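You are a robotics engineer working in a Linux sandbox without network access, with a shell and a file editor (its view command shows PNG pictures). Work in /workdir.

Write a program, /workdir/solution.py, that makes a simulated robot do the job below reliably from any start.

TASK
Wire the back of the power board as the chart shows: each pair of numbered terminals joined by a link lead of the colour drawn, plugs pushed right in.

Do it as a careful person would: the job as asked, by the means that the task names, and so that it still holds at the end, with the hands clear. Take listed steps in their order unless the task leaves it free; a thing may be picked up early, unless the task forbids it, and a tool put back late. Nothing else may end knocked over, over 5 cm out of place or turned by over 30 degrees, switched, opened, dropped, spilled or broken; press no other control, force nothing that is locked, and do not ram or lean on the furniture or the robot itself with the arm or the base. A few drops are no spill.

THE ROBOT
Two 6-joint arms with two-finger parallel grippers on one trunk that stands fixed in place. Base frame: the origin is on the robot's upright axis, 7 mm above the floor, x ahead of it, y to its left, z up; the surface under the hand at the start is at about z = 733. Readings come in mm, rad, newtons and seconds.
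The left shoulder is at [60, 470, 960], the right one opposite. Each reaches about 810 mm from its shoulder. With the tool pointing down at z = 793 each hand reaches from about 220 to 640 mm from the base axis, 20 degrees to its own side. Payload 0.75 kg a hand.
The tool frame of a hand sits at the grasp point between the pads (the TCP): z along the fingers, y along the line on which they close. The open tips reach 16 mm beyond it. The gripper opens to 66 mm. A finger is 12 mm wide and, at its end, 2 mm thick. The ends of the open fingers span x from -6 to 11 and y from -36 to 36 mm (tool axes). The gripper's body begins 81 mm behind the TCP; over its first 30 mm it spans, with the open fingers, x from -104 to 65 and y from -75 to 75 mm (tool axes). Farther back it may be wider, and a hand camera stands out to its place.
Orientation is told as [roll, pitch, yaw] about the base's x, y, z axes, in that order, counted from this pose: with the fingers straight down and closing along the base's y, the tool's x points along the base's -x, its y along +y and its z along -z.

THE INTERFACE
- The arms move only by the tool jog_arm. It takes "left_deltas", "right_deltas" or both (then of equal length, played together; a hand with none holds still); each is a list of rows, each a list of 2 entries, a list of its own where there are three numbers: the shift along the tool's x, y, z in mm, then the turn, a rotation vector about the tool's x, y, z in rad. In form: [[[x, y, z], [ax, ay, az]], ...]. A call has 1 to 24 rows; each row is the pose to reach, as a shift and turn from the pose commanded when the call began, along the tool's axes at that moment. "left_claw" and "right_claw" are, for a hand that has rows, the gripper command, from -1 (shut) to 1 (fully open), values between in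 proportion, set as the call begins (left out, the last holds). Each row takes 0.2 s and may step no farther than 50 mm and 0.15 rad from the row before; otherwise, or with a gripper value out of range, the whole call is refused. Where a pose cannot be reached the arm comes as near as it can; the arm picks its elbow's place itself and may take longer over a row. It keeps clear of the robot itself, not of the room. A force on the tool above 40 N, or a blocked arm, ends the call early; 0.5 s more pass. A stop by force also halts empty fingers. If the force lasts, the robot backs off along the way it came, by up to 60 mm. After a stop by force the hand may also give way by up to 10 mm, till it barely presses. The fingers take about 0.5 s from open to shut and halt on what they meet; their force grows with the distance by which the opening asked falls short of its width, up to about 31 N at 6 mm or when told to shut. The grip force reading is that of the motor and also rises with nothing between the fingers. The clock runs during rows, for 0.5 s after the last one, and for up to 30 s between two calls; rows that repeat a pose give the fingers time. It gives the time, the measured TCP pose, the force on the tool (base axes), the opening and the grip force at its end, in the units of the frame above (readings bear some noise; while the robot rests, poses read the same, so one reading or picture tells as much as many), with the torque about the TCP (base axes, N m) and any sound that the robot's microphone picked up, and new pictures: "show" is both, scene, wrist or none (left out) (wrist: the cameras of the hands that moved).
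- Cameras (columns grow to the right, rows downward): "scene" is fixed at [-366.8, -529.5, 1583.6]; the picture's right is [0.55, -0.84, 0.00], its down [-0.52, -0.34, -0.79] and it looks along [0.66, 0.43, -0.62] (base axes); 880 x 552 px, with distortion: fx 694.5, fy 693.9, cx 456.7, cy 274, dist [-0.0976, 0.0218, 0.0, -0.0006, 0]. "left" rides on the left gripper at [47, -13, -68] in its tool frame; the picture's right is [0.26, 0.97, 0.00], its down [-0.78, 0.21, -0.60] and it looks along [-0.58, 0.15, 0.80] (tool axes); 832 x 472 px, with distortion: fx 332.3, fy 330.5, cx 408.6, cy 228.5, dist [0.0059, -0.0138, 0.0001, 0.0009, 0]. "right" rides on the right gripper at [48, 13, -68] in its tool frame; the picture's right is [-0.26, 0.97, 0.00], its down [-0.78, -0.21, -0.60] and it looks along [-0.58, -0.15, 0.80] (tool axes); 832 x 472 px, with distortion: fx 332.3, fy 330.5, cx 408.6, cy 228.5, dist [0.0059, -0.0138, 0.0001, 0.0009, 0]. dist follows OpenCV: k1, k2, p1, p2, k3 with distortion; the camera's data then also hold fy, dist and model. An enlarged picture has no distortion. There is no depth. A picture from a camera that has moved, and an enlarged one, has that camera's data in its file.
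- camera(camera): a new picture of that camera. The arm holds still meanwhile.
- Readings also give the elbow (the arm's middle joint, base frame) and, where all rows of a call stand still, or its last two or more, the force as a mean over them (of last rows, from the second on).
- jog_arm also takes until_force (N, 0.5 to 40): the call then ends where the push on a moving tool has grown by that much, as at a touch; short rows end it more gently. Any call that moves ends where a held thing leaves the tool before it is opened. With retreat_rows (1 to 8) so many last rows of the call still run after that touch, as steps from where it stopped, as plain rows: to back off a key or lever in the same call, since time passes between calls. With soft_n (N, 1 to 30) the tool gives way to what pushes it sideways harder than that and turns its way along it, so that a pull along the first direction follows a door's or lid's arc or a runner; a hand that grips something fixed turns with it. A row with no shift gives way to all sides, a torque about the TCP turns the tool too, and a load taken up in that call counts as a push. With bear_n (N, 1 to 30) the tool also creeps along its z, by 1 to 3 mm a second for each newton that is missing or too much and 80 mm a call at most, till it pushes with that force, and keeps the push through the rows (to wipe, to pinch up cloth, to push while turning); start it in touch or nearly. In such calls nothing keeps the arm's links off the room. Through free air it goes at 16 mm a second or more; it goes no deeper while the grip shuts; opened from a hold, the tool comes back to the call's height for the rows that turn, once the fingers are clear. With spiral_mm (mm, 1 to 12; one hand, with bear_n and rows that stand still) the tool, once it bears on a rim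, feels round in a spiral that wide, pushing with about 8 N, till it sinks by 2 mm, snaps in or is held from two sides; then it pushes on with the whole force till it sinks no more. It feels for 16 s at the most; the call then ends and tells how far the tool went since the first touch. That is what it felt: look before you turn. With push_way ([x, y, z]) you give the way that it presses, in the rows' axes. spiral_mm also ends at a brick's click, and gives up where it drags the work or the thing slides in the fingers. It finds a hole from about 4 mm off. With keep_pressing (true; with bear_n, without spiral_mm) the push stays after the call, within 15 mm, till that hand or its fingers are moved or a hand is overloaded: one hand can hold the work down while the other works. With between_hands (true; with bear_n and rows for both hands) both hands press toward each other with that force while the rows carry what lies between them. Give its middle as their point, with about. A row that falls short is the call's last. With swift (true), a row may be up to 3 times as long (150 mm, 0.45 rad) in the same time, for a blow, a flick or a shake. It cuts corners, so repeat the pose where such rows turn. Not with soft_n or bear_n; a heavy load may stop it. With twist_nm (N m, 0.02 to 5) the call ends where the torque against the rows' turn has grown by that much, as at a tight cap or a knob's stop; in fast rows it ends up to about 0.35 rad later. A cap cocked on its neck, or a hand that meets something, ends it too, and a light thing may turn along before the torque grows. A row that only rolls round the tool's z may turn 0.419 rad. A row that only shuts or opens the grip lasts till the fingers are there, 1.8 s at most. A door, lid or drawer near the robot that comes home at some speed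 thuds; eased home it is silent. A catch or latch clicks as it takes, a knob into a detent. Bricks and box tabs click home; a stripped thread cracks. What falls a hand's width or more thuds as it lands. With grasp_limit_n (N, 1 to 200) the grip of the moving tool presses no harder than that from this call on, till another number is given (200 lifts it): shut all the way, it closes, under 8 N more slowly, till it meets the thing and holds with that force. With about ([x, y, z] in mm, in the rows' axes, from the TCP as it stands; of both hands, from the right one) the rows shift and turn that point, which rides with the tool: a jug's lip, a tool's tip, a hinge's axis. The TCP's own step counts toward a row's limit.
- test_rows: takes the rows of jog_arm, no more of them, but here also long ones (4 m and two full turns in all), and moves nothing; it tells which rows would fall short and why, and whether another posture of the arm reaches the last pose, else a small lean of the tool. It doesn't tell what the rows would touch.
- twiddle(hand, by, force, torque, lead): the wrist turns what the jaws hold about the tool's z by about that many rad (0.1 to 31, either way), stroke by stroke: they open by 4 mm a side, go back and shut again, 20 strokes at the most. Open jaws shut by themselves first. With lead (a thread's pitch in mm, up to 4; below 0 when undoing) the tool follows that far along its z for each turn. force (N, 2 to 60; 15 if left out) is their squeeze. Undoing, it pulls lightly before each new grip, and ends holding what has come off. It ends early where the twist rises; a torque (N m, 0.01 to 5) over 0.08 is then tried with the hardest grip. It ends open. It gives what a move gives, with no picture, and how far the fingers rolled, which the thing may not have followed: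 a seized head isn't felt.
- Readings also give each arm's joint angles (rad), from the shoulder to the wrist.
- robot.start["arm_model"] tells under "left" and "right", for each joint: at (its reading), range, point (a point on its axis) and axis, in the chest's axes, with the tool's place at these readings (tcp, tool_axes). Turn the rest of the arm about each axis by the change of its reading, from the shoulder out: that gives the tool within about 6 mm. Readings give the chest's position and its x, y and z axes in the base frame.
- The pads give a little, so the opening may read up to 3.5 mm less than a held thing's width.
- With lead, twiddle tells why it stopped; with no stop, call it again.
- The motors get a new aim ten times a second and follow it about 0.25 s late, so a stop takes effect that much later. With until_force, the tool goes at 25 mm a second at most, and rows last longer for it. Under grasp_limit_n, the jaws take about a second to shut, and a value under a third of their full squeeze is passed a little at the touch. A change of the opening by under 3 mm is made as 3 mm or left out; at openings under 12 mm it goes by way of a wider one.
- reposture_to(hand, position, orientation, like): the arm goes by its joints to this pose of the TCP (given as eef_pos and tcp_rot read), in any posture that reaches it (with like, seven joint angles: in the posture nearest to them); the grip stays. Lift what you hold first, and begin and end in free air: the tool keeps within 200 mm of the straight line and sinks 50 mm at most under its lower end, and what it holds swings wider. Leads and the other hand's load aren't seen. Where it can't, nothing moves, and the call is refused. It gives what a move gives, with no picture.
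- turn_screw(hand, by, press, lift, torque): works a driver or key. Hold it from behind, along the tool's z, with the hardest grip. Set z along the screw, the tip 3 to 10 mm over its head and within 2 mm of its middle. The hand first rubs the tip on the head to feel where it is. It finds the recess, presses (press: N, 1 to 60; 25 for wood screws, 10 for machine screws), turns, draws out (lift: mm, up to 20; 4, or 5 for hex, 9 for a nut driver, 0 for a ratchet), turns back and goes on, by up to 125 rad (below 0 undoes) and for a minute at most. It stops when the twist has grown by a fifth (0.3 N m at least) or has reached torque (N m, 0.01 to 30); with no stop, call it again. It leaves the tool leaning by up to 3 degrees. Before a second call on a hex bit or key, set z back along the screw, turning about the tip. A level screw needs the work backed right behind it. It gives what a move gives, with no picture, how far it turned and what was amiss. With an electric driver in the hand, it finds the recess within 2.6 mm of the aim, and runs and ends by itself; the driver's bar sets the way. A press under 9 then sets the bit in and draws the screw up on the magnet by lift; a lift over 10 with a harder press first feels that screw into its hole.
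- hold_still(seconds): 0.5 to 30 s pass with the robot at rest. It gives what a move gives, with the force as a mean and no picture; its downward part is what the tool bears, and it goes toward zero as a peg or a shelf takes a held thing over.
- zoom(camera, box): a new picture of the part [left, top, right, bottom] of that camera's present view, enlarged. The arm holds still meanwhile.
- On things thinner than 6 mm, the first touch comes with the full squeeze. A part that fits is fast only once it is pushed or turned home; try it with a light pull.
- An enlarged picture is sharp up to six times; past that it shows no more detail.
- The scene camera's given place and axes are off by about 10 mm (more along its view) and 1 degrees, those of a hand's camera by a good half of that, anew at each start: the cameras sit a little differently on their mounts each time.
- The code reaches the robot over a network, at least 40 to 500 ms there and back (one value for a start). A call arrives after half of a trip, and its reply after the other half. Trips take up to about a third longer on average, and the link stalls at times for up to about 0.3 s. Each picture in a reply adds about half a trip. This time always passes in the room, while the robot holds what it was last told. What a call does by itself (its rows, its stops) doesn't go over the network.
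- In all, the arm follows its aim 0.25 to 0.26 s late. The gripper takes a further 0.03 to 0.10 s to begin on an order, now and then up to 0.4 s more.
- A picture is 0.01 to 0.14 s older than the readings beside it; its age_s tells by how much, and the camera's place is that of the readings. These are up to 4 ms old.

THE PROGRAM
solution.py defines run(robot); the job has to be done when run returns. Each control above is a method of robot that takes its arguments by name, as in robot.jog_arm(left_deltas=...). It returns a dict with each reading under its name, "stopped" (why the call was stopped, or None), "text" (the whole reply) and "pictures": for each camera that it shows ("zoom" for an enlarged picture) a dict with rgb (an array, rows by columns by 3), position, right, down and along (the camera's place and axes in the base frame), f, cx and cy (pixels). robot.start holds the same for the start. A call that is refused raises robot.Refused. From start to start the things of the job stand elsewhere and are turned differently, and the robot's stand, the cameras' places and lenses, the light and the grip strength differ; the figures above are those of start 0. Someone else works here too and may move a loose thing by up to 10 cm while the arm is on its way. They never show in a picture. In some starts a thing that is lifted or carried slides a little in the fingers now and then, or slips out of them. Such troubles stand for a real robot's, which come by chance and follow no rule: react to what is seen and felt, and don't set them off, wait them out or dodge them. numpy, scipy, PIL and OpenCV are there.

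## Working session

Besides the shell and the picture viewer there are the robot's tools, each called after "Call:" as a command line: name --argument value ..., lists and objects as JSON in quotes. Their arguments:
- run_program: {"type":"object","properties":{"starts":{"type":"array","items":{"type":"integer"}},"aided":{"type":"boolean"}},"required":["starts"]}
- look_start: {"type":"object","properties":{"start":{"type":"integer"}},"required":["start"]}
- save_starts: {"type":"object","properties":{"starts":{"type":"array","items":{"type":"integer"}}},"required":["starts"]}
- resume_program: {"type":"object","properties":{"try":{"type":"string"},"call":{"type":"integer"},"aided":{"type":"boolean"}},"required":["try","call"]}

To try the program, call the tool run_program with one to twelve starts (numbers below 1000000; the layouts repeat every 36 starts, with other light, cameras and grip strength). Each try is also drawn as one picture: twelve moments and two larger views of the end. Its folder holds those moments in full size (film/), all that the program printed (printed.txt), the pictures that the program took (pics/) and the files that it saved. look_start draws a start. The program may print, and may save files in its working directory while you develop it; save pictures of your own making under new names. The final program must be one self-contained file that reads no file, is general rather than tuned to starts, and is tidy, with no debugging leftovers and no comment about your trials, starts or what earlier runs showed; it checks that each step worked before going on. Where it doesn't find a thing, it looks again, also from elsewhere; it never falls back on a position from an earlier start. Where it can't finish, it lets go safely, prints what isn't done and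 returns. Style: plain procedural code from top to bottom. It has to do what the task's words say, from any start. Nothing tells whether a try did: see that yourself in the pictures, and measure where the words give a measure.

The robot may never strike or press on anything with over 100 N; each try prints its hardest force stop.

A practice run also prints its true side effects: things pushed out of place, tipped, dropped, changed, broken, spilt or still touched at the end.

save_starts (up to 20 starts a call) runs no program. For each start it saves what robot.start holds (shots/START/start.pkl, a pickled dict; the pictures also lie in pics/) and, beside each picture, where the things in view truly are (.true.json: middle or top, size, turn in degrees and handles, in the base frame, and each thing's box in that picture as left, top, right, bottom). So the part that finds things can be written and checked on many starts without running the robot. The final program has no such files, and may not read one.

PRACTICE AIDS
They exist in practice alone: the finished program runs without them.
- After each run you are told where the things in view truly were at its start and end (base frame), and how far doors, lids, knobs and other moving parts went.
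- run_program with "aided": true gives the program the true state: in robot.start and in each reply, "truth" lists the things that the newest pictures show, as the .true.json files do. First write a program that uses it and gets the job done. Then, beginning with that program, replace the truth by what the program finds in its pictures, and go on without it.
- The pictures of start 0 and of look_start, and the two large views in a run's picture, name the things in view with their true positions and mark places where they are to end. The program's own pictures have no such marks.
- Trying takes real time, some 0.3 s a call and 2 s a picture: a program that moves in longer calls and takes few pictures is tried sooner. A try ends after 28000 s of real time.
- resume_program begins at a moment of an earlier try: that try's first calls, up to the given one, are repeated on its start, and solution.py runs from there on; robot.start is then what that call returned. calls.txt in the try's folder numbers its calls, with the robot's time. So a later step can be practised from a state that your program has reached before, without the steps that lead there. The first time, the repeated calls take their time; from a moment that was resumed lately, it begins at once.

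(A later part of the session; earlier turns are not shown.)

```bash
cd /workdir && cat src/a_head.py src/b_kin.py src/c_motion.py
```

```text
"""Wire the power board with seven link leads.

The board's sockets serve as a calibration target for both arms and hand cameras.  Each plug is
picked up from above, swivelled in the fingers until it points out of them, and pushed into its
socket.  Lengths are in mm and angles in rad.
"""
from types import SimpleNamespace

import cv2
import numpy as np
from scipy.optimize import least_squares
from scipy.spatial.transform import Rotation

HANDS = ("left", "right")
SIDE = {"left": 1, "right": -1}
OTHER = {"left": "right", "right": "left"}
UP = np.array([0.0, 0.0, 1.0])

# The chart's links, the far and short ones first.
LINKS = (("red", 1, 4), ("yellow", 8, 9), ("yellow", 7, 11), ("red", 5, 6), ("black", 10, 12), ("black", 2, 14),
         ("green", 3, 13))
COLOURS = ("red", "yellow", "black", "green")

# Terminals 1 to 14 on the board: x away from the robot, y to its left, at nominal size.
SOCKETS = np.array([(28, 131), (0, 131), (-28, 131), (16, 78), (-16, 78), (-28, 22), (0, 22), (28, 22),
                    (16, -34), (-16, -34), (22, -92), (-22, -92), (22, -130), (-22, -130)], float)

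TABLE, MAT = -52.0, -40.0  # levels under the terminals
TABLE_EDGE = -230.0
# The mat, four corner stops, the plate and five blocks: least and most x, least and most y, and the top.
BOXES = ((-160, 95, -440, 400, MAT), (-73, -39, 143, 177, -30), (-73, -39, -164, -130, -30), (39, 73, 143, 177, -30),
         (39, 73, -164, -130, -30), (-63, 63, -153, 167, -23), (-42, 42, -140, -60, 0), (-31, 31, -45, -5, 0),
         (-42, 42, 11, 51, 0), (-31, 31, 67, 107, 0), (-42, 42, 119, 159, 0))
STOPS = {"left": (-68, 141.5, -36.2), "right": (-68, -128.5, -36.2)}  # where a pin bears on a front corner stop
PIN, BODY, TAIL, RADIUS = 14.0, 26.0, 10.0, 5.0  # a plug at nominal size
SURE = 0.38  # the score over which a plug in a picture is beyond doubt

UPPER_ARM, FOREARM, HAND = np.array([60.0, 0.0, 300.0]), 300.0, 199.7
SPAN = 596.0  # from the shoulder to the wrist, at the most
TOOL_AXES = np.array([[0.0, 0.0, 1.0], [0.0, 1.0, 0.0], [-1.0, 0.0, 0.0]])
JOINT_LOW = np.array([-3.0, -1.7, 0.55, -2.9, 0.25, -2.9])
JOINT_HIGH = np.array([3.0, 1.17, 3.0, 2.9, 2.1, 2.9])
FINGERTIP = np.array([3.4, 0.0, 16.0])  # between the ends of the fingers, in the tool's frame
GRIP = np.array([3.4, 0.0, 11.2])  # where the fingers hold a plug
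STIFFNESS = np.array([68.0, 260.0, 250.0, 70.0, 150.0, 30.0])  # N m per rad
DEAD_BAND = np.array([2.8, 1.4, 7.3, 2.3, 3.2, 3.2]) / 1000
LOADED_BAND = np.array([0, 26.5, 0, 0, 0, 0]) / 1e6  # more dead band for each mm of the hand's lever
SAG = np.array([0, 42.5, 24.3, 106, 37.3, 0]) / 1e6  # for each mm of that lever

W = SimpleNamespace()  # what is known of the robot and the work in this run


class Trouble(Exception):
    """A step did not work out."""


# ---------------------------------------------------------------- geometry

def unit(v):
    return v / np.linalg.norm(v, axis=-1, keepdims=True)


def rot_x(a):
    c, s = np.cos(a), np.sin(a)
    return np.array([[1, 0, 0], [0, c, -s], [0, s, c]])


def rot_y(a):
    c, s = np.cos(a), np.sin(a)
    return np.array([[c, 0, s], [0, 1, 0], [-s, 0, c]])


def rot_z(a):
    c, s = np.cos(a), np.sin(a)
    return np.array([[c, -s, 0], [s, c, 0], [0, 0, 1]])


def from_rotvec(v):
    return cv2.Rodrigues(np.asarray(v, float))[0]


def to_rotvec(R):
    return Rotation.from_matrix(R).as_rotvec()


def heading(yaw):
    return np.array([np.cos(yaw), np.sin(yaw), 0.0])


def attitude(yaw, tilt=0.0, roll=0.0):
    """Tool axes with the fingers tilted from straight down toward the heading; the camera trails."""
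    return rot_z(yaw) @ rot_y(-tilt) @ rot_x(roll) @ np.diag([-1.0, 1.0, -1.0])


def shoulder(hand):
    return np.array([60.0, 470.0 * SIDE[hand], 960.0]) + W.stand[hand]


def links(hand, q):
    """Joint axes, a point on each, and the tool's place and axes."""
    s, base = SIDE[hand], shoulder(hand)
    waist = rot_z(-s * q[0])
    elbow = base + waist @ rot_y(q[1]) @ UPPER_ARM
    forearm = waist @ rot_y(q[1] + q[2] - np.pi / 2)
    wrist = elbow + FOREARM * forearm[:, 0]
    bent = forearm @ rot_x(-s * q[3]) @ rot_y(q[4])
    axes = np.array([-s * UP, waist[:, 1], waist[:, 1], -s * forearm[:, 0], bent[:, 1], -s * bent[:, 0]])
    points = np.array([base, base, elbow, wrist, wrist, wrist])
    return axes, points, wrist + HAND * bent[:, 0], bent @ rot_x(-s * q[5]) @ TOOL_AXES


def forward(hand, q):
    return links(hand, q)[2:]


def inverse(hand, p, R):
    """Joint angles for a tool pose, elbow up and wrist unflipped; None beyond reach."""
    s, upper = SIDE[hand], np.linalg.norm(UPPER_ARM)
    w = p - HAND * R[:, 2] - shoulder(hand)
    d = np.linalg.norm(w)
    if not 100 < d < upper + FOREARM - 0.5:
        return None
    azimuth, crank = np.arctan2(w[1], w[0]), np.arctan2(UPPER_ARM[0], UPPER_ARM[2])
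    lift = (np.arctan2(np.hypot(w[0], w[1]), w[2]) - crank
            - np.arccos((upper ** 2 + d ** 2 - FOREARM ** 2) / (2 * upper * d)))
    bend = np.pi + crank - np.arccos((upper ** 2 + FOREARM ** 2 - d ** 2) / (2 * upper * FOREARM))
    M = (rot_z(azimuth) @ rot_y(lift + bend - np.pi / 2)).T @ R @ TOOL_AXES.T
    return np.array([-s * azimuth, lift, bend, -s * np.arctan2(M[1, 0], -M[2, 0]),
                     np.arccos(np.clip(M[0, 0], -1, 1)), -s * np.arctan2(M[0, 1], M[0, 2])])


def joint_margin(hand, q):
    """How far the true joint angles q keep from the limits and from the stretched or straight-wrist postures."""
    if q is None:
        return -1.0
    q = q - W.offset[hand]
    return min((q - JOINT_LOW).min(), (JOINT_HIGH - q).min())


def jacobian(hand, q, point):
    axes, points = links(hand, q)[:2]
    return np.cross(axes, point - points).T


# ---------------------------------------------------------------- motion

def read_pose(hand):
    rpy = W.reading[hand + "_tcp_rot"]
    return np.array(W.reading[hand + "_eef_pos"], float), Rotation.from_euler("xyz", rpy).as_matrix() @ attitude(0)


def read_joints(hand):
    """Motor angles; the tool pose is told more finely than the angles themselves."""
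    told = np.delete(np.array(W.reading[hand + "_joint angles"], float), 2)
    p, R = read_pose(hand)
    solved = inverse(hand, p + W.stand[hand], R)
    return solved if solved is not None and np.abs(solved - told).max() < 0.02 else told


def joints(hand):
    return read_joints(hand) + W.offset[hand]


def pose(hand):
    return forward(hand, joints(hand))


def opening(hand):
    return W.reading[hand + "_gripper_width"]


def pressing(hand):
    return W.reading[hand + "_wrist_force"][2]


def jog(hand, rows, width=None, **options):
    options[hand + "_deltas"] = [[[float(v) for v in shift], [float(v) for v in turn]] for shift, turn in rows]
    if width is not None:
        options[hand + "_claw"] = float(np.clip(width / 33.0 - 1, -1, 1))
    try:
        W.reading = W.robot.jog_arm(**options)
        stopped = W.reading["stopped"]
    except W.robot.Refused as refusal:
        stopped = str(refusal)
    if stopped:
        forget_aim(hand)
        raise Trouble(stopped)


def slack(hand, q):
    """Each joint's sag and dead band, which grow with the weight that it bears."""
    axes, points, p, _ = links(hand, q)
    lever = np.cross(axes, 0.6 * points[3] + 0.4 * p - points)[:, 2]
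    return SAG * lever, DEAD_BAND + LOADED_BAND * np.abs(lever)


def follow(hand, path, push=None, **options):
    """Run through true joint angles, leading each joint by its dead band.

    The joints are springs: with `push` (N) they are strained to press so at the end.  Without it the tool is
    taken to be free, and what it misses its goal by corrects the estimate of where the motors aim.
    """
    if any(q is None for q in path):
        raise Trouble("the %s arm cannot make a move" % hand)
    last, aims = joints(hand), [W.aim[hand] + W.offset[hand]]
    sag, band = slack(hand, last)
    play = np.clip((aims[0] - last - sag - W.strain[hand]) / band, -1, 1)
    strain = np.zeros(6)
    if push is not None:
        p, R = forward(hand, path[-1])
        strain = jacobian(hand, path[-1], p + R @ FINGERTIP).T @ push / 1000 / STIFFNESS
    for row, q in enumerate(path, 1):
        strained = W.strain[hand] + (strain - W.strain[hand]) * row / len(path)
        urge = q - last + 0.5 * strain / len(path)
        play = np.where(np.abs(urge) > 0.0008 / len(path), np.sign(urge), 0.7 * play)
        sag, band = slack(hand, q)
        aims += joint_path(hand, aims[-1], q + sag + band * play + strained, 48, 0.145)
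        last = q
    poses = [forward(hand, aim - W.offset[hand]) for aim in aims]
    for first in range(0, len(aims) - 1, 24):
        p, R = poses[first]
        jog(hand, [(R.T @ (a - p), to_rotvec(R.T @ A)) for a, A in poses[first + 1:first + 25]], **options)
    W.aim[hand], W.strain[hand] = aims[-1] - W.offset[hand], strain
    if push is None:
        doubt = W.doubt[hand]
        W.aim[hand] += doubt * np.clip(joints(hand) - last, -0.04 * doubt, 0.04 * doubt)
        W.doubt[hand] = max(0.72 * doubt, 0.2)


def forget_aim(hand):
    W.aim[hand], W.strain[hand], W.doubt[hand] = read_joints(hand) + slack(hand, joints(hand))[0], np.zeros(6), 0.9


def relax(hand):
    """Stop pressing, without moving."""
    follow(hand, [joints(hand)] * 3, push=0 * UP)


def joint_path(hand, start, goal, step=30.0, turn=0.11):
    count = 1
    while True:
        path = np.linspace(start, goal, count + 1)
        poses = [forward(hand, q) for q in path]
        need = max(max(np.linalg.norm(a - b) / step, np.arccos(np.clip((np.sum(A * B) - 1) / 2, -1, 1)) / turn)
                   for (a, A), (b, B) in zip(poses, poses[1:]))
        if need <= 1:
            return list(path[1:])
        count = max(count + 1, int(np.ceil(count * need)))


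def straight_path(hand, start, goal, step=30.0, turn=0.11):
    """Joint angles along a straight line between two tool poses; None where the arm cannot follow it."""
    (p, R), (p1, R1) = start, goal
    spin = to_rotvec(R1 @ R.T)
    count = int(max(np.linalg.norm(p1 - p) / step, np.linalg.norm(spin) / turn)) + 1
    path = [inverse(hand, p + (p1 - p) * t, from_rotvec(spin * t) @ R) for t in np.linspace(0, 1, count + 1)]
    if min(joint_margin(hand, q) for q in path[1:]) < -0.06:
        return None
    if path[0] is None or np.abs(np.diff(path, axis=0)).max() > 0.6:
        return None
    return path[1:]


def swing(hand, q, **options):
    follow(hand, joint_path(hand, joints(hand), q), **options)


def move(hand, p, R, step=30.0, turn=0.11, **options):
    follow(hand, straight_path(hand, pose(hand), (p, R), step, turn) or [None], **options)


def lifted(hand, p, R, height):
    """A pose raised to a height, and drawn in as far as the arm needs for that."""
    p = np.r_[p[:2], max(p[2], height)]
    wrist = p - HAND * R[:, 2] - shoulder(hand)
    excess = np.linalg.norm(wrist[:2]) - np.sqrt(SPAN ** 2 - wrist[2] ** 2)
    return p - max(excess, 0) * unit(wrist * [1, 1, 0]), R


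def travel(hand, p, R, height, **options):
    """Go up to a height, across without sinking under it, and down to a pose."""
    ends = []
    for end in (pose(hand), (p, R)):
        above = lifted(hand, *end, height)
        low, high = inverse(hand, *end), inverse(hand, *above)
        if low is None or high is None:
            raise Trouble("the %s arm cannot make a move" % hand)
        ends.append([low] + (straight_path(hand, end, above) or joint_path(hand, low, high)) + [high])
    across = joint_path(hand, ends[0][-1], ends[1][-1])
    for q in across:
        point = forward(hand, q)[0]
        q[1] -= max(height - point[2], 0) / max(np.linalg.norm((point - shoulder(hand))[:2]), 200)
    follow(hand, ends[0][1:] + across + ends[1][-2::-1], **options)


def shift(hand, by, **options):
    p, R = pose(hand)
    move(hand, p + by, R, **options)


def settle(hand, p, R, tolerance=1.0, tries=4):
    """Correct the resting pose until the fingertips are where they should be."""
    for _ in range(tries):
        here, axes = pose(hand)
        if np.linalg.norm(here - p + 20 * (axes - R)[:, 2]) < tolerance:
            break
        move(hand, p, R)
        if np.linalg.norm(pose(hand)[0] - p) > 6 and np.linalg.norm(W.reading[hand + "_wrist_force"]) > 12:
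            raise Trouble("something is in the %s hand's way" % hand)


def grip(hand, width, force=200):
    jog(hand, [(np.zeros(3), np.zeros(3))] * 3, width, grasp_limit_n=force)
```

```bash
cd /workdir && cat src/d_board.py src/f_room.py
```

```text
# ---------------------------------------------------------------- pictures

def as_view(picture):
    """An undistorted picture with its camera matrix and the camera's place as it is told."""
    K = np.array([[picture["f"], 0, picture["cx"]], [0, picture["f"], picture["cy"]], [0, 0, 1.0]])
    rgb = picture["rgb"]
    if picture.get("dist") is not None:
        lens = K.copy()
        lens[1, 1] = picture["fy"]
        rgb = cv2.undistort(rgb, lens, np.array(picture["dist"]), None, K)
    return SimpleNamespace(rgb=rgb, K=K, C=np.array(picture["position"], float), layers={}, floor=0,
                           R=np.stack([picture["right"], picture["down"], picture["along"]], 1))


def camera_pose(hand, p, R, mount=None):
    mount = W.mount[hand] if mount is None else mount
    place, axes = W.camera[hand]
    return p + R @ (place + mount[:3]), R @ from_rotvec(mount[3:]) @ axes


def look(hand, box=None):
    """A picture from a hand's camera, with the camera's calibrated place."""
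    box = (0, 0) + W.frame if box is None else box
    view = as_view(W.robot.zoom(camera=hand, box=[int(round(b)) for b in box])["pictures"]["zoom"])
    view.hand, view.motors, view.tool, view.width = hand, read_joints(hand), pose(hand), opening(hand)
    view.C, view.R = camera_pose(hand, *view.tool)
    return view


def project(view, points):
    p = (points - view.C) @ (view.R @ view.K.T)
    return p[..., :2] / np.maximum(p[..., 2:], 1e-3)


def rays(view, pixels):
    return np.concatenate([pixels, np.ones_like(pixels[..., :1])], -1) @ (view.R @ np.linalg.inv(view.K)).T


def on_level(view, pixels, z):
    d = rays(view, pixels)
    return view.C + d * (z - view.C[2]) / d[..., 2:]


def top_view(view, corner, shape, pitch, image=None):
    """The picture laid on the level of `corner`; columns run along x and rows along y."""
    H = view.K @ view.R.T @ np.stack([[pitch, 0, 0], [0, pitch, 0], corner - view.C], 1)
    top = cv2.warpPerspective(view.rgb if image is None else image, H, shape[::-1],
                              flags=cv2.INTER_LINEAR | cv2.WARP_INVERSE_MAP)
    rows, columns = np.ogrid[:shape[0], :shape[1]]
    top[H[2, 0] * columns + H[2, 1] * rows + H[2, 2] <= 0] = 0
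    return top


# ---------------------------------------------------------------- the board

def find_rings(view, corner, shape, pitch):
    """Middles of the brass rings on white, on the level of `corner`, the clearest first."""
    light = np.log(top_view(view, corner, shape, pitch).astype(np.float32) + 12)
    yellow = np.minimum(light[..., 0], light[..., 1] + 0.15) - light[..., 2]
    half = int(8.5 / pitch)
    x, y = np.meshgrid(*[np.arange(-half, half + 1) * pitch] * 2)
    radius, angle = np.hypot(x, y), np.arctan2(y, x)
    ring, around = (radius > 2.3) & (radius < 4.6), (radius > 5.8) & (radius < 7.8)
    quarters = []
    for k in range(4):
        sector = np.cos(angle - k * np.pi / 2) > 0.6
        a, b = ring & sector, around & sector
        quarters.append(cv2.filter2D(yellow, -1, (a / a.sum() - b / b.sum()).astype(np.float32)))
    score, weakest = np.mean(quarters, 0), np.min(quarters, 0)
    white = cv2.filter2D(light.min(2), -1, (around / around.sum()).astype(np.float32)) > np.log(70)
    peak = (score == cv2.dilate(score, np.ones((half, half), np.uint8))) & (weakest > 0.05) & (weakest > 0.4 * score)
    v, u = np.nonzero((peak & white)[1:-1, 1:-1])
    order = np.argsort(-score[v + 1, u + 1])[:30]
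    v, u = v[order] + 1, u[order] + 1
    middle = score[v, u]
    du = (score[v, u - 1] - score[v, u + 1]) / (2 * (score[v, u - 1] + score[v, u + 1] - 2 * middle) - 1e-9)
    dv = (score[v - 1, u] - score[v + 1, u]) / (2 * (score[v - 1, u] + score[v + 1, u] - 2 * middle) - 1e-9)
    return corner + pitch * np.stack([u + du, v + dv, 0 * du], 1)


def find_sockets(view):
    """Which sockets a picture shows, and at which pixels, with no knowledge of the board's place."""
    rings = find_rings(view, np.array([250.0, -350.0, W.top]), (1170, 670), 0.6)
    seen, model = rings[:, 0] + 1j * rings[:, 1], SOCKETS[:, 0] + 1j * SOCKETS[:, 1]
    i, j = np.nonzero(np.abs(np.abs(model[:, None] - model) - 85) < 45)
    best, expected = 4.0, None
    for a in range(len(seen)):
        for b in range(a):
            turn = (seen[a] - seen[b]) / (model[i] - model[j])
            likely = (np.abs(np.abs(turn) - 1) < 0.25) & (np.abs(np.angle(turn)) < 0.5)
            if likely.any():
                guess = seen[a] + turn[likely, None] * (model - model[i[likely], None])
                score = np.exp(-(np.abs(guess[:, :, None] - seen).min(2) / 4) ** 2).sum(1)
                if score.max() > best:
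                    best, expected = score.max(), guess[score.argmax()]
    if expected is None:
        return None
    for tolerance in (6, 6, 3, 1.5):
        gaps = np.abs(expected[:, None] - seen)
        ids = np.nonzero(gaps.min(1) < tolerance)[0]
        matched = rings[gaps.argmin(1)[ids]]
        H = cv2.findHomography(SOCKETS[ids], matched[:, :2], 0)[0] if len(ids) >= 7 else None
        if H is None:
            return None
        expected = cv2.perspectiveTransform(SOCKETS[None], H)[0] @ [1, 1j]
    return ids, project(view, matched)


def from_board(points, board=None):
    """Base coordinates of points told in the board's nominal frame, whose z is zero on top of the blocks."""
    x, y, z, yaw, scale = W.board if board is None else board
    points = np.asarray(points, float)
    if points.shape[-1] == 2:
        points = np.concatenate([points, np.zeros_like(points[..., :1])], -1)
    return scale * points @ rot_z(yaw).T + [x, y, z]


def to_board(points):
    return (points - W.board[:3]) @ rot_z(W.board[3]) / W.board[4]


def locate_board():
    """A first rough place for the board, from the start's pictures or from a look along the table."""
    views = [as_view(picture) for picture in W.robot.start["pictures"].values()]
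    posts = [(hand, np.array([x, SIDE[hand] * y, 1020.0]), tilt)
             for x, y, tilt in ((330, 90, -0.1), (260, 40, -0.1), (380, 150, 0.1)) for hand in HANDS]
    while True:
        middles = []
        for view in views:
            found = find_sockets(view)
            if found is not None:
                middles.append((on_level(view, found[1], W.top)[:, :2] - SOCKETS[found[0]]).mean(0))
        if middles:
            W.board = np.r_[np.median(middles, 0), W.top, 0.0, 1.0]
            return
        if not posts:
            raise Trouble("the board was not found")
        hand, p, tilt = posts.pop(0)
        park(OTHER[hand])
        swing(hand, inverse(hand, p, attitude(0, tilt)))
        views = [look(hand)]


def park(hand):
    p, R = pose(hand)
    if np.linalg.norm(p - parking(hand)) > 30:
        swing(hand, inverse(hand, parking(hand), attitude(0)))


def parking(hand):
    return np.array([330.0, 480.0 * SIDE[hand], 1010.0])


def calibration_postures(hand, count, rng):
    """Well spread postures that show the board above the fingers, in a short order."""
    middle, found = W.board[:3], []
    for _ in range(40000):
        p = rng.uniform([230, middle[1] - 120, 860], [middle[0] + 10, middle[1] + 120, 1040]) + [0, 80 * SIDE[hand], 0]
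        R = attitude(*rng.uniform([-1.3, -0.5, -0.4], [1.3, 0.6, 0.4]))
        C, axes = camera_pose(hand, p, R)
        x, y, depth = axes.T @ (middle - C)
        if not (170 < depth < 330 and abs(x) < 0.35 * depth and -0.5 * depth < y < -0.25 * depth):
            continue
        q = inverse(hand, p, R)
        if joint_margin(hand, q) > 0.12 and abs(q[3]) < 1.8 and (p + R @ [-104, 0, -111])[0] < middle[0] + 80:
            found.append(q)
        if len(found) == 120:
            break
    found = np.array(found)
    chosen = [found[0]]
    while len(chosen) < count:
        gaps = np.linalg.norm((found[:, None] - chosen) * [2, 2, 2, 1, 1.5, 0.6], axis=2).min(1)
        chosen.append(found[gaps.argmax()])
    ordered = [joints(hand)]
    while chosen:
        ordered.append(chosen.pop(int(np.argmin([np.abs(q - ordered[-1]).max() for q in chosen]))))
    return ordered[1:]


def finger_hull(width, side, length=60.0):
    """Corners, in the tool's frame, of the wedge that ends a finger."""
    return np.array([(x, side * (width / 2 + y), FINGERTIP[2] - back) for back in (0, length)
                     for x in (-1.7 - 0.45 * back, 8.5 + 0.215 * back) for y in (0.075 * back, 1.7 + 0.44 * back)])


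def fill_hull(image, pixels, value):
    cv2.fillConvexPoly(image, cv2.convexHull(np.round(np.clip(pixels, -9000, 9000) * 16).astype(np.int32)),
                       value, cv2.LINE_AA, 4)


def find_fingertips(hand, views):
    """Directions from a hand's camera to its open fingertips, which stay dark in all its pictures."""
    dark = -np.log(np.max([view.rgb.max(2) for view in views], 0).clip(70, 170).astype(np.float32))
    own = SimpleNamespace(K=views[0].K)
    own.C, own.R = camera_pose(hand, np.zeros(3), np.eye(3))
    directions = []
    for side in (1, -1):
        tip = project(own, FINGERTIP + [0, 33 * side, 0])
        stencil = np.zeros((61, 61), np.uint8)
        fill_hull(stencil, project(own, finger_hull(66, side)) - tip + 30, 255)
        patch = cv2.getRectSubPix(dark, (161, 161), tuple(map(float, tip)))
        score = cv2.resize(cv2.matchTemplate(patch, stencil.astype(np.float32), cv2.TM_CCOEFF_NORMED),
                           None, fx=4, fy=4, interpolation=cv2.INTER_CUBIC)
        _, best, _, place = cv2.minMaxLoc(score)
        if best < 0.85:
            return None
        directions.append((tip + (np.array(place) - 1.5) / 4 - 50 - own.K[:2, 2]) / own.K[0, 0])
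    return np.array(directions)


def fit_calibration():
    """The board's place and size, the arms' errors and the cameras' mounts that explain all sightings."""
    spread = np.tile(np.r_[[0.012] * 3, [0.05] * 3, [6.0] * 3, [0.02] * 3, [2.0] * 3], 2)
    tips = FINGERTIP + np.array([[0, 33, 0], [0, -33, 0]])

    def misses(x):
        places, parts, errors = from_board(SOCKETS, x[:5]), [], dict(zip(HANDS, x[5:].reshape(2, 15)))
        for hand, directions in W.fingertips.items():
            if directions is not None:
                C, R = camera_pose(hand, np.zeros(3), np.eye(3), errors[hand][6:12])
                local = (tips - C) @ R
                parts.append((local[:, :2] - directions * local[:, 2:]).ravel() / 0.15)
        for hand, motors, ids, directions in W.sightings:
            own = errors[hand]
            C, R = camera_pose(hand, *forward(hand, motors + own[:6]), own[6:12])
            local = (places[ids] - C + W.stand[hand] - own[12:]) @ R
            miss = local[:, :2] - directions * local[:, 2:]
            common = miss.mean(0)
            parts.append(np.r_[common / 0.5, (miss - common).ravel() / 0.4])
        return np.concatenate(parts + [x[5:] / spread, [(x[4] - 0.97) / 0.05]])

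    x = np.concatenate([W.board] + [np.r_[W.offset[hand], W.mount[hand], W.stand[hand]] for hand in HANDS])
    x = least_squares(misses, x, x_scale="jac", max_nfev=6).x
    x = least_squares(misses, x, x_scale="jac", loss="cauchy", f_scale=2.0, max_nfev=12).x
    misfit = np.median(np.abs(misses(x)))
    W.board, W.top = x[:5], x[2]
    for hand, own in zip(HANDS, x[5:].reshape(2, 15)):
        W.offset[hand], W.mount[hand], W.stand[hand] = own[:6], own[6:12], own[12:]
    return misfit


def calibrate():
    locate_board()
    rng = np.random.default_rng(0)
    for hand in HANDS:
        park(OTHER[hand])
        views = []
        for count in (9, 5, 5):
            for q in calibration_postures(hand, count, rng):
                swing(hand, q, width=66)
                view = look(hand)
                views.append(view)
                found = find_sockets(view)
                if found is not None:
                    W.sightings.append((hand, view.motors, found[0], (found[1] - view.K[:2, 2]) / view.K[0, 0]))
            sightings = sum(s[0] == hand for s in W.sightings)
            for _ in range(2 * (sightings >= 3)):
                W.fingertips[hand] = find_fingertips(hand, views)
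                misfit = fit_calibration()
            if sightings >= 8 and misfit < 1 and W.fingertips[hand] is not None:
                break
        else:
            raise Trouble("the %s arm could not be calibrated" % hand)


def begin(robot):
    W.robot, W.reading, W.top, W.sightings = robot, robot.start, 783.0, []
    W.offset, W.mount, W.stand = ({hand: np.zeros(n) for hand in HANDS} for n in (6, 6, 3))
    W.fingertips, W.aim, W.strain, W.doubt, W.stock = {}, {}, {}, {}, {}
    W.fitted, W.home, W.proud = {}, set(), set()  # sockets with a plug, and those where it did or did not go right in
    W.misses = dict.fromkeys(HANDS, 0)
    W.frame = robot.start["pictures"]["left"]["rgb"].shape[1::-1]
    W.camera, W.lens = {}, {}
    for hand in HANDS:
        view, (p, R) = as_view(robot.start["pictures"][hand]), read_pose(hand)
        W.camera[hand] = (R.T @ (view.C - p), Rotation.from_matrix(R.T @ view.R).as_matrix())
        W.lens[hand] = view.K
        forget_aim(hand)


# ---------------------------------------------------------------- room for the hand

def level(z):
    return W.board[2] + W.board[4] * z


def ground(points):
    """Height of whatever stands fixed under the points: table, board, chart or the robot's own base plate."""
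    x, y, _ = to_board(points).T
    top = np.where(np.abs(y) < 250, np.maximum(TABLE + 2.5 * (x - 185), TABLE), TABLE)
    for x0, x1, y0, y1, z in BOXES:
        top = np.where((x > x0) & (x < x1) & (y > y0) & (y < y1), z, top)
    return np.where(points[..., 0] < 180, 833, level(top))


def obstacles(around, floor):
    """Points on all that rises above a floor near a place, with the fitted plugs but for one at that very place."""
    grids = [np.mgrid[-reach:reach:pitch, -reach:reach:pitch, 0:1].reshape(3, -1).T
             for reach, pitch in ((48, 2.5), (170, 10))]
    points = np.concatenate(grids) + around
    points[:, 2] = ground(points)
    upright = np.array([radius * heading(k * np.pi / 4) + z * UP for k in range(8)
                        for z, radius in ((8, 5), (14, 5), (20, 5), (26, 5), (31, 3), (36, 2.5))])
    plugs = [socket_at(n) + W.board[4] * upright for n in W.fitted if np.linalg.norm(socket_at(n) - around) > 7]
    return np.concatenate([points[points[:, 2] > floor]] + plugs)


def socket_at(number):
    return from_board(SOCKETS[number - 1])


def clearance(points, p, R, width):
    """How far the points keep from the fingers, the gripper's rails and its cameras."""
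    x, y, z = ((points - p) @ R).T
    y, back = np.abs(y), FINGERTIP[2] - z
    fingers = [-back, 0.91 * (-1.7 - 0.45 * back - x), 0.98 * (x - 8.5 - 0.215 * back),
               0.92 * (y - width / 2 - 1.7 - 0.44 * back), back - 90]
    rails = [y - 80, -40 - x, x - 25, 86 - back, back - 120]
    cameras = [y - 35, -122 - x, x - 65, np.where(x > 0, 94, 104) - back]
    return np.min([np.max(fingers, 0), np.max(rails, 0) - 3, np.max(cameras, 0) - 3], initial=50)


def bearing(hand, point):
    offset = point - shoulder(hand)
    return np.arctan2(offset[1], offset[0])


def distance(hand, point):
    return np.linalg.norm((point - shoulder(hand))[:2])


def reaches(hand, p, R):
    return joint_margin(hand, inverse(hand, p, R)) > 0


def reach_out(hand, point, carried, least_tilt=0.0):
    """The most upright pose that brings a point riding with the tool to a place."""
    for tilt in np.arange(least_tilt, 1.2, 0.05):
        for skew in (0, 0.5, -0.5):
            R = attitude(bearing(hand, point) + skew, tilt)
            if reaches(hand, point - R @ carried, R):
                return point - R @ carried, R
    raise Trouble("a place is beyond the %s arm's reach" % hand)


def take_turn(hand):
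    """Only one arm works at a time."""
    other = OTHER[hand]
    if np.linalg.norm(pose(other)[0] - parking(other)) > 30:
        travel(other, parking(other), attitude(0), level(110))
```

```bash
cd /workdir && cat src/e_plugs.py src/g_pick.py
```

```text
# ---------------------------------------------------------------- seeing plugs
# A plug's pose is its base, where the pin leaves the body, and its axis, along which the pin points.

def tint(view, colour):
    """How much each pixel has of a lead's colour: about 0 around it, 1 on it, and NaN behind the fingers."""
    if colour not in view.layers:
        r, g, b = cv2.split(np.log(cv2.GaussianBlur(view.rgb.astype(np.float32), (0, 0), 0.7) + 12))
        most, least = np.maximum(np.maximum(r, g), b), np.minimum(np.minimum(r, g), b)
        if colour == "red":
            amount = r - g - 0.2 - 0.5 * np.maximum(g - b - 0.3, 0)
        elif colour == "yellow":
            amount = g - b - 0.2 - 1.5 * np.maximum(np.abs(r - g - 0.2) - 0.25, 0)
        elif colour == "green":
            amount = g - r
        else:
            amount = np.percentile(most, 80) - 0.15 - most - 1.5 * np.maximum(most - least - 0.25, 0)
        amount = np.maximum(amount / 0.7, 0)
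        hidden = np.zeros(amount.shape, np.uint8)
        for side in (1, -1):
            fill_hull(hidden, project(view, view.tool[0] + finger_hull(view.width, side, 80) @ view.tool[1].T), 255)
        amount[cv2.dilate(hidden, None, iterations=int(view.K[0, 0] / 90)) > 0] = np.nan
        view.layers[colour] = amount
    return view.layers[colour]


def sample(image, pixels):
    return cv2.remap(image, pixels.astype(np.float32), None, cv2.INTER_LINEAR, borderValue=(np.nan,) * 3)


def outline(view, base, axis, half):
    """Pixels on the outlines of many plugs, and outward steps of a millimetre from them.

    Each row of `half` tells a point of one half: how far along the axis, the radius there, and the angle from the
    flank round that circle toward the pin.
    """
    out, radius, angle = np.concatenate([half, np.multiply(half, [1, 1, -1]) + [0, 0, np.pi]]).T
    sight = unit(base - view.C)
    across = unit(np.cross(axis, sight))
    along = np.cross(sight, across)
    slant = np.abs(np.sum(axis * sight, 1, keepdims=True))
    places = W.board[4] * np.stack([out, radius * np.cos(angle), radius * np.sin(angle)], 1)
    points = base[:, None] + places @ np.stack([axis, across, slant * along], 1)
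    normals = np.stack([np.cos(angle), np.sin(angle)], 1) @ np.stack([(slant + 0.05) * across, along], 1)
    pixels = project(view, points)
    return pixels, project(view, points + unit(normals)) - pixels


def likeness(view, colour, base, axis, reaches):
    """How well each of many poses fits the coloured body and tail of a plug in a picture, up to 1."""
    half = [(-t, RADIUS, 0) for t in np.linspace(1.5, BODY - 1.5, 9)] + [(0, RADIUS, a) for a in (0.6, 0.75, 0.9, 1.05)]
    half += [(-BODY, RADIUS, -0.55)] + [(-BODY - t, 3.6 - 0.1 * t, 0) for t in (4, 6.5, 9)]
    image, (pixels, outward) = tint(view, colour), outline(view, base, axis, half)
    core, pin = (sample(image, project(view, base[:, None] + W.board[4] * out[:, None] * axis[:, None]))
                 for out in (np.linspace(-5, -32, 8), np.linspace(7, 12, 3)))
    mean = np.nansum(core, 1, keepdims=True) / (np.isfinite(core).sum(1, keepdims=True) + 1e-6)
    score = (-0.5 * np.nan_to_num(np.abs(core - mean)).mean(1) - np.maximum(0.6 - mean[:, 0], 0)
             - 0.4 * np.nan_to_num(np.clip(pin - mean + 0.4, 0, 0.4)).mean(1))
    for reach in reaches:
        step = sample(image, pixels - reach * outward) - sample(image, pixels + reach * outward)
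        score += np.nan_to_num(np.tanh(step / 0.4), nan=0.3).mean(1) / len(reaches)
    return score


def edges(view, blur):
    """Each pixel's edge, as the cosine and sine of twice its direction, about as strong whatever its contrast."""
    if blur and blur not in view.layers:
        view.layers[blur] = cv2.GaussianBlur(edges(view, 0), (0, 0), blur) * np.hypot(1, blur / 1.1)
    elif blur not in view.layers:
        light = np.sqrt(view.rgb.astype(np.float32) + 10)
        down, right = np.gradient(cv2.GaussianBlur(light, (0, 0), 1.3), axis=(0, 1))
        field = ((down - 1j * right) ** 2).sum(2)
        power = np.abs(field)
        shading = cv2.morphologyEx(power, cv2.MORPH_OPEN, disc(9))
        field /= cv2.dilate(power, disc(5)) + 12 * np.median(power) + 6 * shading + 1e-9
        view.layers[0] = cv2.merge([field.real, field.imag])
    return view.layers[blur]


def contour(view, base, axis):
    """The edges that many plugs show: pixels of both ends of each short piece, and how much it counts."""
    sight = unit(base - view.C)
    across = unit(np.cross(axis, sight))
    frame = np.stack([axis, across, np.cross(axis, across)], 1) * W.board[4]
    slant = np.sum(axis * sight, 1, keepdims=True)
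    face, covered = np.clip(-12 * slant, 0, 1), 4.6 * slant / np.sqrt(1.0001 - slant ** 2)
    quarter, pin = np.linspace(0, np.pi / 2, 6), np.linspace(0, PIN - 2, 11)
    lines = [(np.linspace(1 - BODY, -8, 7), RADIUS, 0, 0.5), (np.linspace(-8, 0, 6), RADIUS, 0, 1),
             (0, RADIUS, quarter, 2 - 0.8 * face), (0, RADIUS, -0.7 * quarter, 2 * face),
             (0.4 - BODY, RADIUS - 0.2, quarter, 1), (pin, 1.75, 0, np.clip((pin[1:] - covered) / 1.2, 0, 1)),
             (PIN - np.array([2, 1, 0, 0, 0]), [1.75, 1.45, 1.1, 1.1, 1.1], [0, 0.1, 0.3, 0.9, np.pi / 2], 3)]
    starts, ends, weights = [], [], []
    for out, radius, angle, weight in lines:
        for side in (1, -1):
            points = np.stack(np.broadcast_arrays(out, side * np.cos(angle) * radius, np.sin(angle) * radius), 1)
            starts.append(points[:-1])
            ends.append(points[1:])
            weights.append(weight * np.ones((len(base), len(points) - 1)))
    starts, ends = (base[:, None] + np.concatenate(points) @ frame for points in (starts, ends))
    return project(view, starts), project(view, ends), np.hstack(weights) * (ends[..., 2] > view.floor)


def traced(view, base, axis, blur):
    """How much of the contours of many plugs runs along edges, less what finds none."""
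    starts, ends, weights = contour(view, base, axis)
    x, y = np.moveaxis(ends - starts, 2, 0)
    found = sample(edges(view, blur), (starts + ends) / 2)
    length = np.hypot(x, y) + 1e-6
    along = (found[..., 0] * (x * x - y * y) + found[..., 1] * 2 * x * y) / length ** 2
    millimetre = view.K[0, 0] / np.linalg.norm(base - view.C, axis=1)
    return np.nansum(weights * length * (np.clip(along, 0, 0.9) - 0.3), 1) / millimetre / 50


def refine(rate, base, axis, spread, turn, rounds=14):
    """The pose near the given one that is rated best, by a shrinking random search."""
    rng = np.random.default_rng(0)
    best = mean = np.r_[base, axis]
    scatter = np.diag(np.r_[np.ones(3) * spread, np.ones(3) * turn] ** 2)
    for _ in range(rounds):
        poses = np.vstack([best, rng.multivariate_normal(mean, scatter, 400)])
        poses[:, 3:] = unit(poses[:, 3:])
        scores = rate(poses[:, :3], poses[:, 3:])
        elite = poses[np.argsort(-scores)[:40]]
        scatter = 0.15 * scatter + 0.85 * (elite - mean).T @ (elite - mean) / len(elite)
        best, mean = elite[0], elite.mean(0)
    return SimpleNamespace(base=best[:3], axis=best[3:], score=scores.max())


def best_fit(views, colour, guesses, unlikely):
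    """The plug that fits enlarged pictures best, starting from groups of guessed bases and axes.

    A plug in plain view scores over 0.45, and one behind a cord about 0.25.
    """
    def rate(blur):
        def rated(base, axis):
            return np.mean([(1 if blur > 1 else 0.5) * likeness(view, colour, base, axis, (1.0,))
                            + traced(view, base, axis, blur) for view in views], 0) - unlikely(base, axis)
        return rated

    def leading(fits, count):
        return sorted(fits, key=lambda fit: -fit.score)[:count]

    fits = []
    for bases, axes in guesses:
        scores = rate(4)(bases, axes)
        fits.append(SimpleNamespace(base=bases[scores.argmax()], axis=axes[scores.argmax()], score=scores.max()))
    fits = [refine(rate(2), fit.base, fit.axis, 0.8, 0.045, 5) for fit in leading(fits, 8)]
    plug = leading([refine(rate(len(views) - 1), fit.base, fit.axis, 0.35, 0.02, 10) for fit in leading(fits, 4)], 1)[0]
    plug.colour, plug.view = colour, views[-1]
    return plug


def disc(size):
    return cv2.getStructuringElement(cv2.MORPH_ELLIPSE, (size, size))


def find_plugs(view, colour, around, reach):
    """The plugs of a colour that seem to lie on the level of a point and within reach of it."""
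    corner, size, half = around - [reach, reach, 0], int(2 * reach), W.board[4] * BODY / 2
    top = np.nan_to_num(top_view(view, corner, (size, size), 1.0, tint(view, colour)))
    blob = cv2.erode(top, disc(5)) - cv2.morphologyEx(top, cv2.MORPH_OPEN, disc(25))
    blob[::2] = blob[:, ::2] = 0
    rows, columns = np.nonzero((blob > 0.2) & (top > 0.5))
    seeds = corner + np.stack([columns, rows, 0 * rows], 1)[np.argsort(-blob[rows, columns])[:2500]]
    if not len(seeds):
        return []
    axes = np.array([heading(yaw) for yaw in np.arange(24) * np.pi / 12])
    scores = np.array([likeness(view, colour, seeds + half * axis, 0 * seeds + axis, (2.0,)) for axis in axes])
    plugs = []
    while scores.max() > 0.35 and len(plugs) < 3 + reach / 18:
        way, seed = np.unravel_index(scores.argmax(), scores.shape)
        plug = max((refine(lambda b, a: likeness(view, colour, b, a, (1.0, 2.0)), seeds[seed] + half * axis, axis,
                           [2, 2, 0], [0.12, 0.12, 0], 5) for axis in (axes[way], -axes[way])), key=lambda p: p.score)
        plug.colour, plug.view = colour, view
        plugs.append(plug)
        scores[:, (off_plug(plug, seeds) < 6) | (np.linalg.norm(seeds - seeds[seed], axis=1) < 4)] = 0
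    return plugs


def off_plug(plug, points):
    """Distances from the stretch of a plug's axis that runs through its body and tail."""
    along = np.clip((points - plug.base) @ plug.axis, -W.board[4] * (BODY + TAIL), 0)
    return np.linalg.norm(points - plug.base - along[..., None] * plug.axis, axis=-1)


def middle(plug):
    return plug.base - W.board[4] * BODY / 2 * plug.axis


def resting_plug(views, guess):
    """The pose of a loose plug that was taken to lie flat; it may lean or hang, and point either way."""
    out, radius = W.board[4] * np.array([[PIN, 0, -BODY / 2, -BODY, -BODY - TAIL], [1.1, RADIUS, RADIUS, RADIUS, 2.6]])

    def unlikely(base, axis):
        points = (base[:, None] + out[:, None] * axis[:, None]).reshape(-1, 3)
        gaps = (points[:, 2] - ground(points)).reshape(-1, 5) - radius * np.hypot(axis[:, :1], axis[:, 1:2])
        return 0.04 * np.log1p((gaps.min(1) / 3) ** 2) + 0.015 * np.log1p((axis[:, 2] / 0.1) ** 2)

    sight = unit(middle(guess) - guess.view.C)
    across = unit(np.cross(guess.axis, sight))
    along, aside, rise = np.mgrid[-10:11:2.0, -3:4:1.5, -18:56:6.0].reshape(3, -1, 1)
    middles = middle(guess) + along * np.cross(sight, across) + aside * across + rise * sight / min(sight[2], -0.5)
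    axes = [from_rotvec(turn * across) @ guess.axis for turn in np.arange(24) * np.pi / 12]
    guesses = [(middles + W.board[4] * BODY / 2 * axis, 0 * middles + axis) for axis in axes if abs(axis @ sight) < 0.95]
    plug = best_fit(views, guess.colour, guesses, unlikely)
    if plug.colour == "black" and not any(gleams(view, plug) for view in views):
        plug.score *= 0.5
    return plug


def gleams(view, plug):
    """Whether a black plug has the bright steel pin that tells it from a shadow."""
    out, aside = np.mgrid[3:12:1.0, -1.2:1.3:0.3][..., None]
    pin = plug.base + out * plug.axis + aside * unit(np.cross(plug.axis, plug.base - view.C))
    steel, body = (np.log(sample(view.rgb.astype(np.float32), project(view, points)) + 12)
                   for points in (pin, pin - 20 * plug.axis))
    return np.percentile((2 * steel.min(2) - steel.max(2)).max(1), 65) > np.median(body) + 0.75


def standing_plug(view, colour, number):
    """The plug that stands in a socket, or None."""
    hole, view.floor = socket_at(number), level(10)

    def unlikely(base, axis):
        return (0.05 * np.sum(np.cross(hole - base, axis) ** 2, 1) + 3 * np.sum(axis[:, :2] ** 2, 1)
                + 0.05 * np.maximum(np.abs(base[:, 2] - hole[2] - 5) - 7, 0))

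    x, y, rise = np.mgrid[-0.16:0.17:0.04, -0.16:0.17:0.04, -1:1.1:1].reshape(3, -1)
    axes = unit(np.stack([x, y, 0 * x - 1], 1))
    plug = best_fit([view], colour, [(hole - (gap + rise)[:, None] * axes, axes) for gap in range(0, 13, 3)], unlikely)
    return plug if plug.score > 0.18 else None


def cord_across(view, hole):
    """The way from a socket to a cord that seems to lie across its rim, or None."""
    turn, off, along = np.mgrid[0:6.2:0.2, 0:6.1:0.75, -8:8.1:1].reshape(3, -1, 17)
    places = (off + 1j * along) * np.exp(1j * turn)
    pixels = project(view, hole + np.stack([places.real, places.imag, 2 + 0 * off], 2))
    covered = np.any([np.nan_to_num(sample(tint(view, colour), pixels)).min(1) > 0.55 for colour in COLOURS], 0)
    return heading(np.angle(places[covered, 8].sum())) if covered.any() else None


def held_plug(view, colour):
    """The pose, in the tool's frame, of the plug between the fingers."""
    p, R = view.tool

    def unlikely(base, axis):
        off = np.cross(p + R @ GRIP - base, axis) @ R
        return 0.004 * (np.sum((off / [0.7, 1.5, 0.7]) ** 2, 1) + (axis @ R[:, 1] / 0.04) ** 2)

    guesses = []
    for around in np.arange(0.2, 2.3, 0.2):
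        angle, out, aside = np.mgrid[around - 0.07:around + 0.1:0.07, 0:28:0.7, -2:3:2.0].reshape(3, -1, 1)
        axes = np.sin(angle) * R[:, 0] + np.cos(angle) * R[:, 2]
        guesses.append((p + R @ GRIP + out * axes + aside * np.cross(axes, R[:, 1]), axes))
    held = best_fit([view], colour, guesses, unlikely)
    held.base, held.axis = (held.base - p) @ R, held.axis @ R
    held.tip, held.angle = held.base + W.board[4] * PIN * held.axis, np.arctan2(held.axis[0], held.axis[2])
    return held


# ---------------------------------------------------------------- finding and picking up plugs

def look_at(hand, point, reach):
    """An enlarged picture of what lies within reach of a point."""
    own = SimpleNamespace(K=W.lens[hand])
    own.C, own.R = camera_pose(hand, *pose(hand))
    half = np.clip(own.K[0, 0] * reach / ((point - own.C) @ own.R[:, 2]), 40, 200)
    size = half * np.array(W.frame) / W.frame[1]
    centre = np.clip(project(own, point), size, W.frame - size)
    return look(hand, np.r_[centre - size, centre + size])


def survey(hand, spot):
    """A picture from above a spot."""
    spot = np.r_[spot[:2], min(ground(spot), level(MAT)) + RADIUS]
    camera = camera_pose(hand, np.zeros(3), np.eye(3))[0]
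    take_turn(hand)
    travel(hand, *reach_out(hand, spot, camera + 270 * unit(FINGERTIP - camera), -0.25), level(90), width=66)
    view = look(hand)
    view.spot = spot
    return view


def is_fitted(plug):
    """Whether a sighting is of a plug that already stands in a socket."""
    sight = unit(middle(plug) - plug.view.C)
    return any(np.linalg.norm(np.cross(socket_at(n) + BODY / 2 * UP - plug.view.C, sight)) < 9
               for n, colour in W.fitted.items() if colour == plug.colour)


def recognise(views, guess):
    """The loose plug that enlarged pictures show near a guess, or None."""
    guesses = [other for other in find_plugs(views[-1], guess.colour, middle(guess), 45) if not is_fitted(other)]
    guesses.sort(key=lambda other: np.linalg.norm(middle(other) - middle(guess)) / 40 - other.score)
    best = None
    for other in guesses[:1] + [guess] + guesses[1:2]:
        plug = resting_plug(views, other)
        if plug.score > (best.score if best else 0.22) and not is_fitted(plug):
            best = plug
        if best and best.score > SURE:
            break
    return best


def loose_plugs(view, colour, count, doubt):
    """Plugs in a survey picture, confirmed in enlarged ones till so many are sure; `doubt` rates their places."""
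    def promise(guess):
        x, y, _ = to_board(middle(guess))
        shadowed = colour == "black" and abs(x) < 75 and abs(y - 7) < 175
        return guess.score - 0.2 * shadowed - (x < TABLE_EDGE) - doubt(middle(guess))

    guesses = [guess for guess in find_plugs(view, colour, view.spot, 250)
               if promise(guess) > 0.2 and ground(guess.base) < level(1) and not is_fitted(guess)]
    plugs = []
    for guess in sorted(guesses, key=promise, reverse=True)[:7]:
        plug = recognise([look_at(view.hand, middle(guess), 42)], guess)
        if plug and doubt(middle(plug)) < 1 and all(off_plug(other, middle(plug)) > 6 for other in plugs):
            plugs.append(plug)
        if sum(plug.score > SURE for plug in plugs) == count:
            break
    return plugs


def clutter(plug):
    """Points, a millimetre apart, of the cords and other plugs that lie near a plug."""
    view, corner = plug.view, middle(plug) - [45, 45, 0]
    covered = np.zeros((90, 90), bool)
    for colour in COLOURS:
        top = np.nan_to_num(top_view(view, corner, covered.shape, 1.0, tint(view, colour)))
        covered |= (cv2.morphologyEx(top, cv2.MORPH_TOPHAT, disc(31)) > 0.3) & (top > 0.55)
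    points = corner + np.argwhere(covered.T[..., None])
    own = plug.base + W.board[4] * np.linspace(-BODY - TAIL, 0, 25)[:, None] * plug.axis
    own = on_level(view, project(view, own), corner[2])
    return points[np.linalg.norm(points[:, None] - own, axis=2).min(1) > RADIUS + 1]


def plan_grasp(hand, plug):
    """The best way to take a plug: by the rear of its body, from above, with the pin toward the camera."""
    yaw, dip = np.arctan2(-plug.axis[1], -plug.axis[0]), np.arcsin(-plug.axis[2])
    floor = max(min(middle(plug)[2], level(MAT + 2)) - 1, middle(plug)[2] - 7, ground(middle(plug)) + 1)
    fixed, loose = obstacles(middle(plug), floor), clutter(plug)
    ways = sorted((abs(tilt) + 2 * abs(skew) + 3 * abs(roll) + 3 * (flip or tilt - dip > 0.2), flip, skew, tilt, roll)
                  for flip in (0, 1) for skew in (0, -0.3, 0.3, -0.6, 0.6) for roll in (0, -0.17, 0.17)
                  for tilt in (0, -0.15, 0.08, 0.16, -0.3, 0.3, -0.45, 0.45, 0.6, 0.75))
    best = SimpleNamespace(cost=20.0)
    for effort, flip, skew, tilt, roll in ways:
        R = attitude(yaw + np.pi * flip + skew, tilt, roll)
        for along, dislike in ((-17, 0), (-13, 0.3), (-20, 0.4), (-9, 1.5), (-4, 3.2), (8, 3.5)):
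            point = plug.base + W.board[4] * along * plug.axis
            if effort + dislike >= best.cost or not reaches(hand, point - R @ GRIP, R):
                continue
            for room, offset, risk in ((20, 0, 0), (18, 2, 0.3), (18, -2, 0.3), (14, 0, 0.5)):
                p, width = point - R @ (GRIP + [0, offset, 0]), room + 18 * abs(R[:, 1] @ plug.axis)
                x, y, _ = ((loose - p) @ R).T
                caught = np.sum((x > -5) & (x < 11) & (np.abs(y) < width / 2 + 3))
                cost = effort + dislike + risk + min(caught / 12, 6) + max(2 - clearance(fixed, p, R, width), 0) * 3
                if cost < best.cost:
                    best = SimpleNamespace(cost=cost, p=p, R=R, width=width,
                                           fit_to_use=not flip and tilt - dip <= 0.2 and along < -5)
    return best


def inspect(hand, plug, grasp):
    """A plug's pose from two pictures taken close by, the second from above the grasp."""
    p, R = lifted(hand, grasp.p - 55 * grasp.R[:, 2], grasp.R, level(20))
    fixed = obstacles(p, level(-10))
    aside = max((lifted(hand, p + 42 * side * R[:, 1], R, p[2] + 20)[0] for side in (1, -1)),
                key=lambda at: clearance(fixed, at, R, 40) + 300 * min(joint_margin(hand, inverse(hand, at, R)), 0.05))
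    travel(hand, aside, R, level(80), width=grasp.width + 14)
    first = look_at(hand, middle(plug), 42)
    move(hand, p, R)
    plug = recognise([first, look_at(hand, middle(plug), 42)], plug)
    if plug is None:
        raise Trouble("a plug was not where it had been seen")
    return plug


def pick(hand, plug):
    """Take hold of a plug; tells whether it is held so that it can be swivelled."""
    take_turn(hand)
    grasp = plan_grasp(hand, plug)
    for _ in range(3):
        if grasp.cost >= 20:
            raise Trouble("a %s plug lies where it cannot be taken" % plug.colour)
        plug = inspect(hand, plug, grasp)
        before, grasp = grasp, plan_grasp(hand, plug)
        if grasp.cost < 20 and np.linalg.norm(grasp.p - before.p) < 25 and np.sum(grasp.R * before.R) > 2.75:
            break
    else:
        raise Trouble("a plug's place stayed unclear")
    move(hand, grasp.p - 16 * grasp.R[:, 2], grasp.R, step=15, width=grasp.width, grasp_limit_n=200)
    settle(hand, grasp.p - 15 * grasp.R[:, 2], grasp.R, 1.4, 2)
    lying = (grasp.p + grasp.R @ FINGERTIP)[2] < ground(middle(plug)) + 2.5
    for depth in (-1, 1, 3, 5) if lying else (-1, 1):
        move(hand, grasp.p - depth * UP, grasp.R, step=4, push=0 * UP)
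        if (pose(hand)[0] - grasp.p)[2] + depth > 2.2 or pressing(hand) > 9:
            break
    relax(hand)
    grip(hand, 0)
    check_hold(hand)
    move(hand, *lifted(hand, *pose(hand), grasp.p[2] + 45), step=12)
    check_hold(hand)
    return grasp.fit_to_use and 7.2 < opening(hand) / W.board[4] < 9.6


def check_hold(hand):
    if opening(hand) < 1.2:
        raise Trouble("the %s hand lost its plug" % hand)


def see_held(hand, colour):
    check_hold(hand)
    p, R = pose(hand)
    return held_plug(look_at(hand, p + R @ (GRIP + [12, 0, 10]), 28), colour)


def lane_spot(hand, y, x=-125.0):
    """The place on the mat in front of the board, nearest to a y on the board, that a hand reaches from above."""
    while distance(hand, from_board([x, y, MAT])) > 570 and y * SIDE[hand] < 300:
        y += 10 * SIDE[hand]
    return from_board([x, y, MAT + RADIUS])


def trail_down(hand, spot, toward):
    """Lift a whole short lead and lower it so that its other plug comes to lie at a spot."""
    way, hanging = unit((toward - spot) * [1, 1, 0]), GRIP - [45, 0, 0]
    p, R = reach_out(hand, spot - 25 * way + 280 * W.board[4] * UP, hanging)
    travel(hand, p, R, p[2])
    check_hold(hand)
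    for ahead, height in ((-25, 240), (10, 205), (30, 150)):
        move(hand, *reach_out(hand, spot + ahead * way + height * W.board[4] * UP, hanging), step=10)
        check_hold(hand)


def put_down(hand, spot):
    """Lay the held plug on the mat, holding it so loosely that it can turn when its pin touches."""
    p, R = reach_out(hand, spot + 4 * UP, GRIP)
    travel(hand, p + 42 * UP + 20 * R[:, 0] * [1, 1, 0], R, level(70))
    check_hold(hand)
    grip(hand, 0, 7)
    move(hand, p, R, step=6, push=0 * UP)
    grip(hand, 24)
    move(hand, *lifted(hand, *pose(hand), level(20)), step=15)
```

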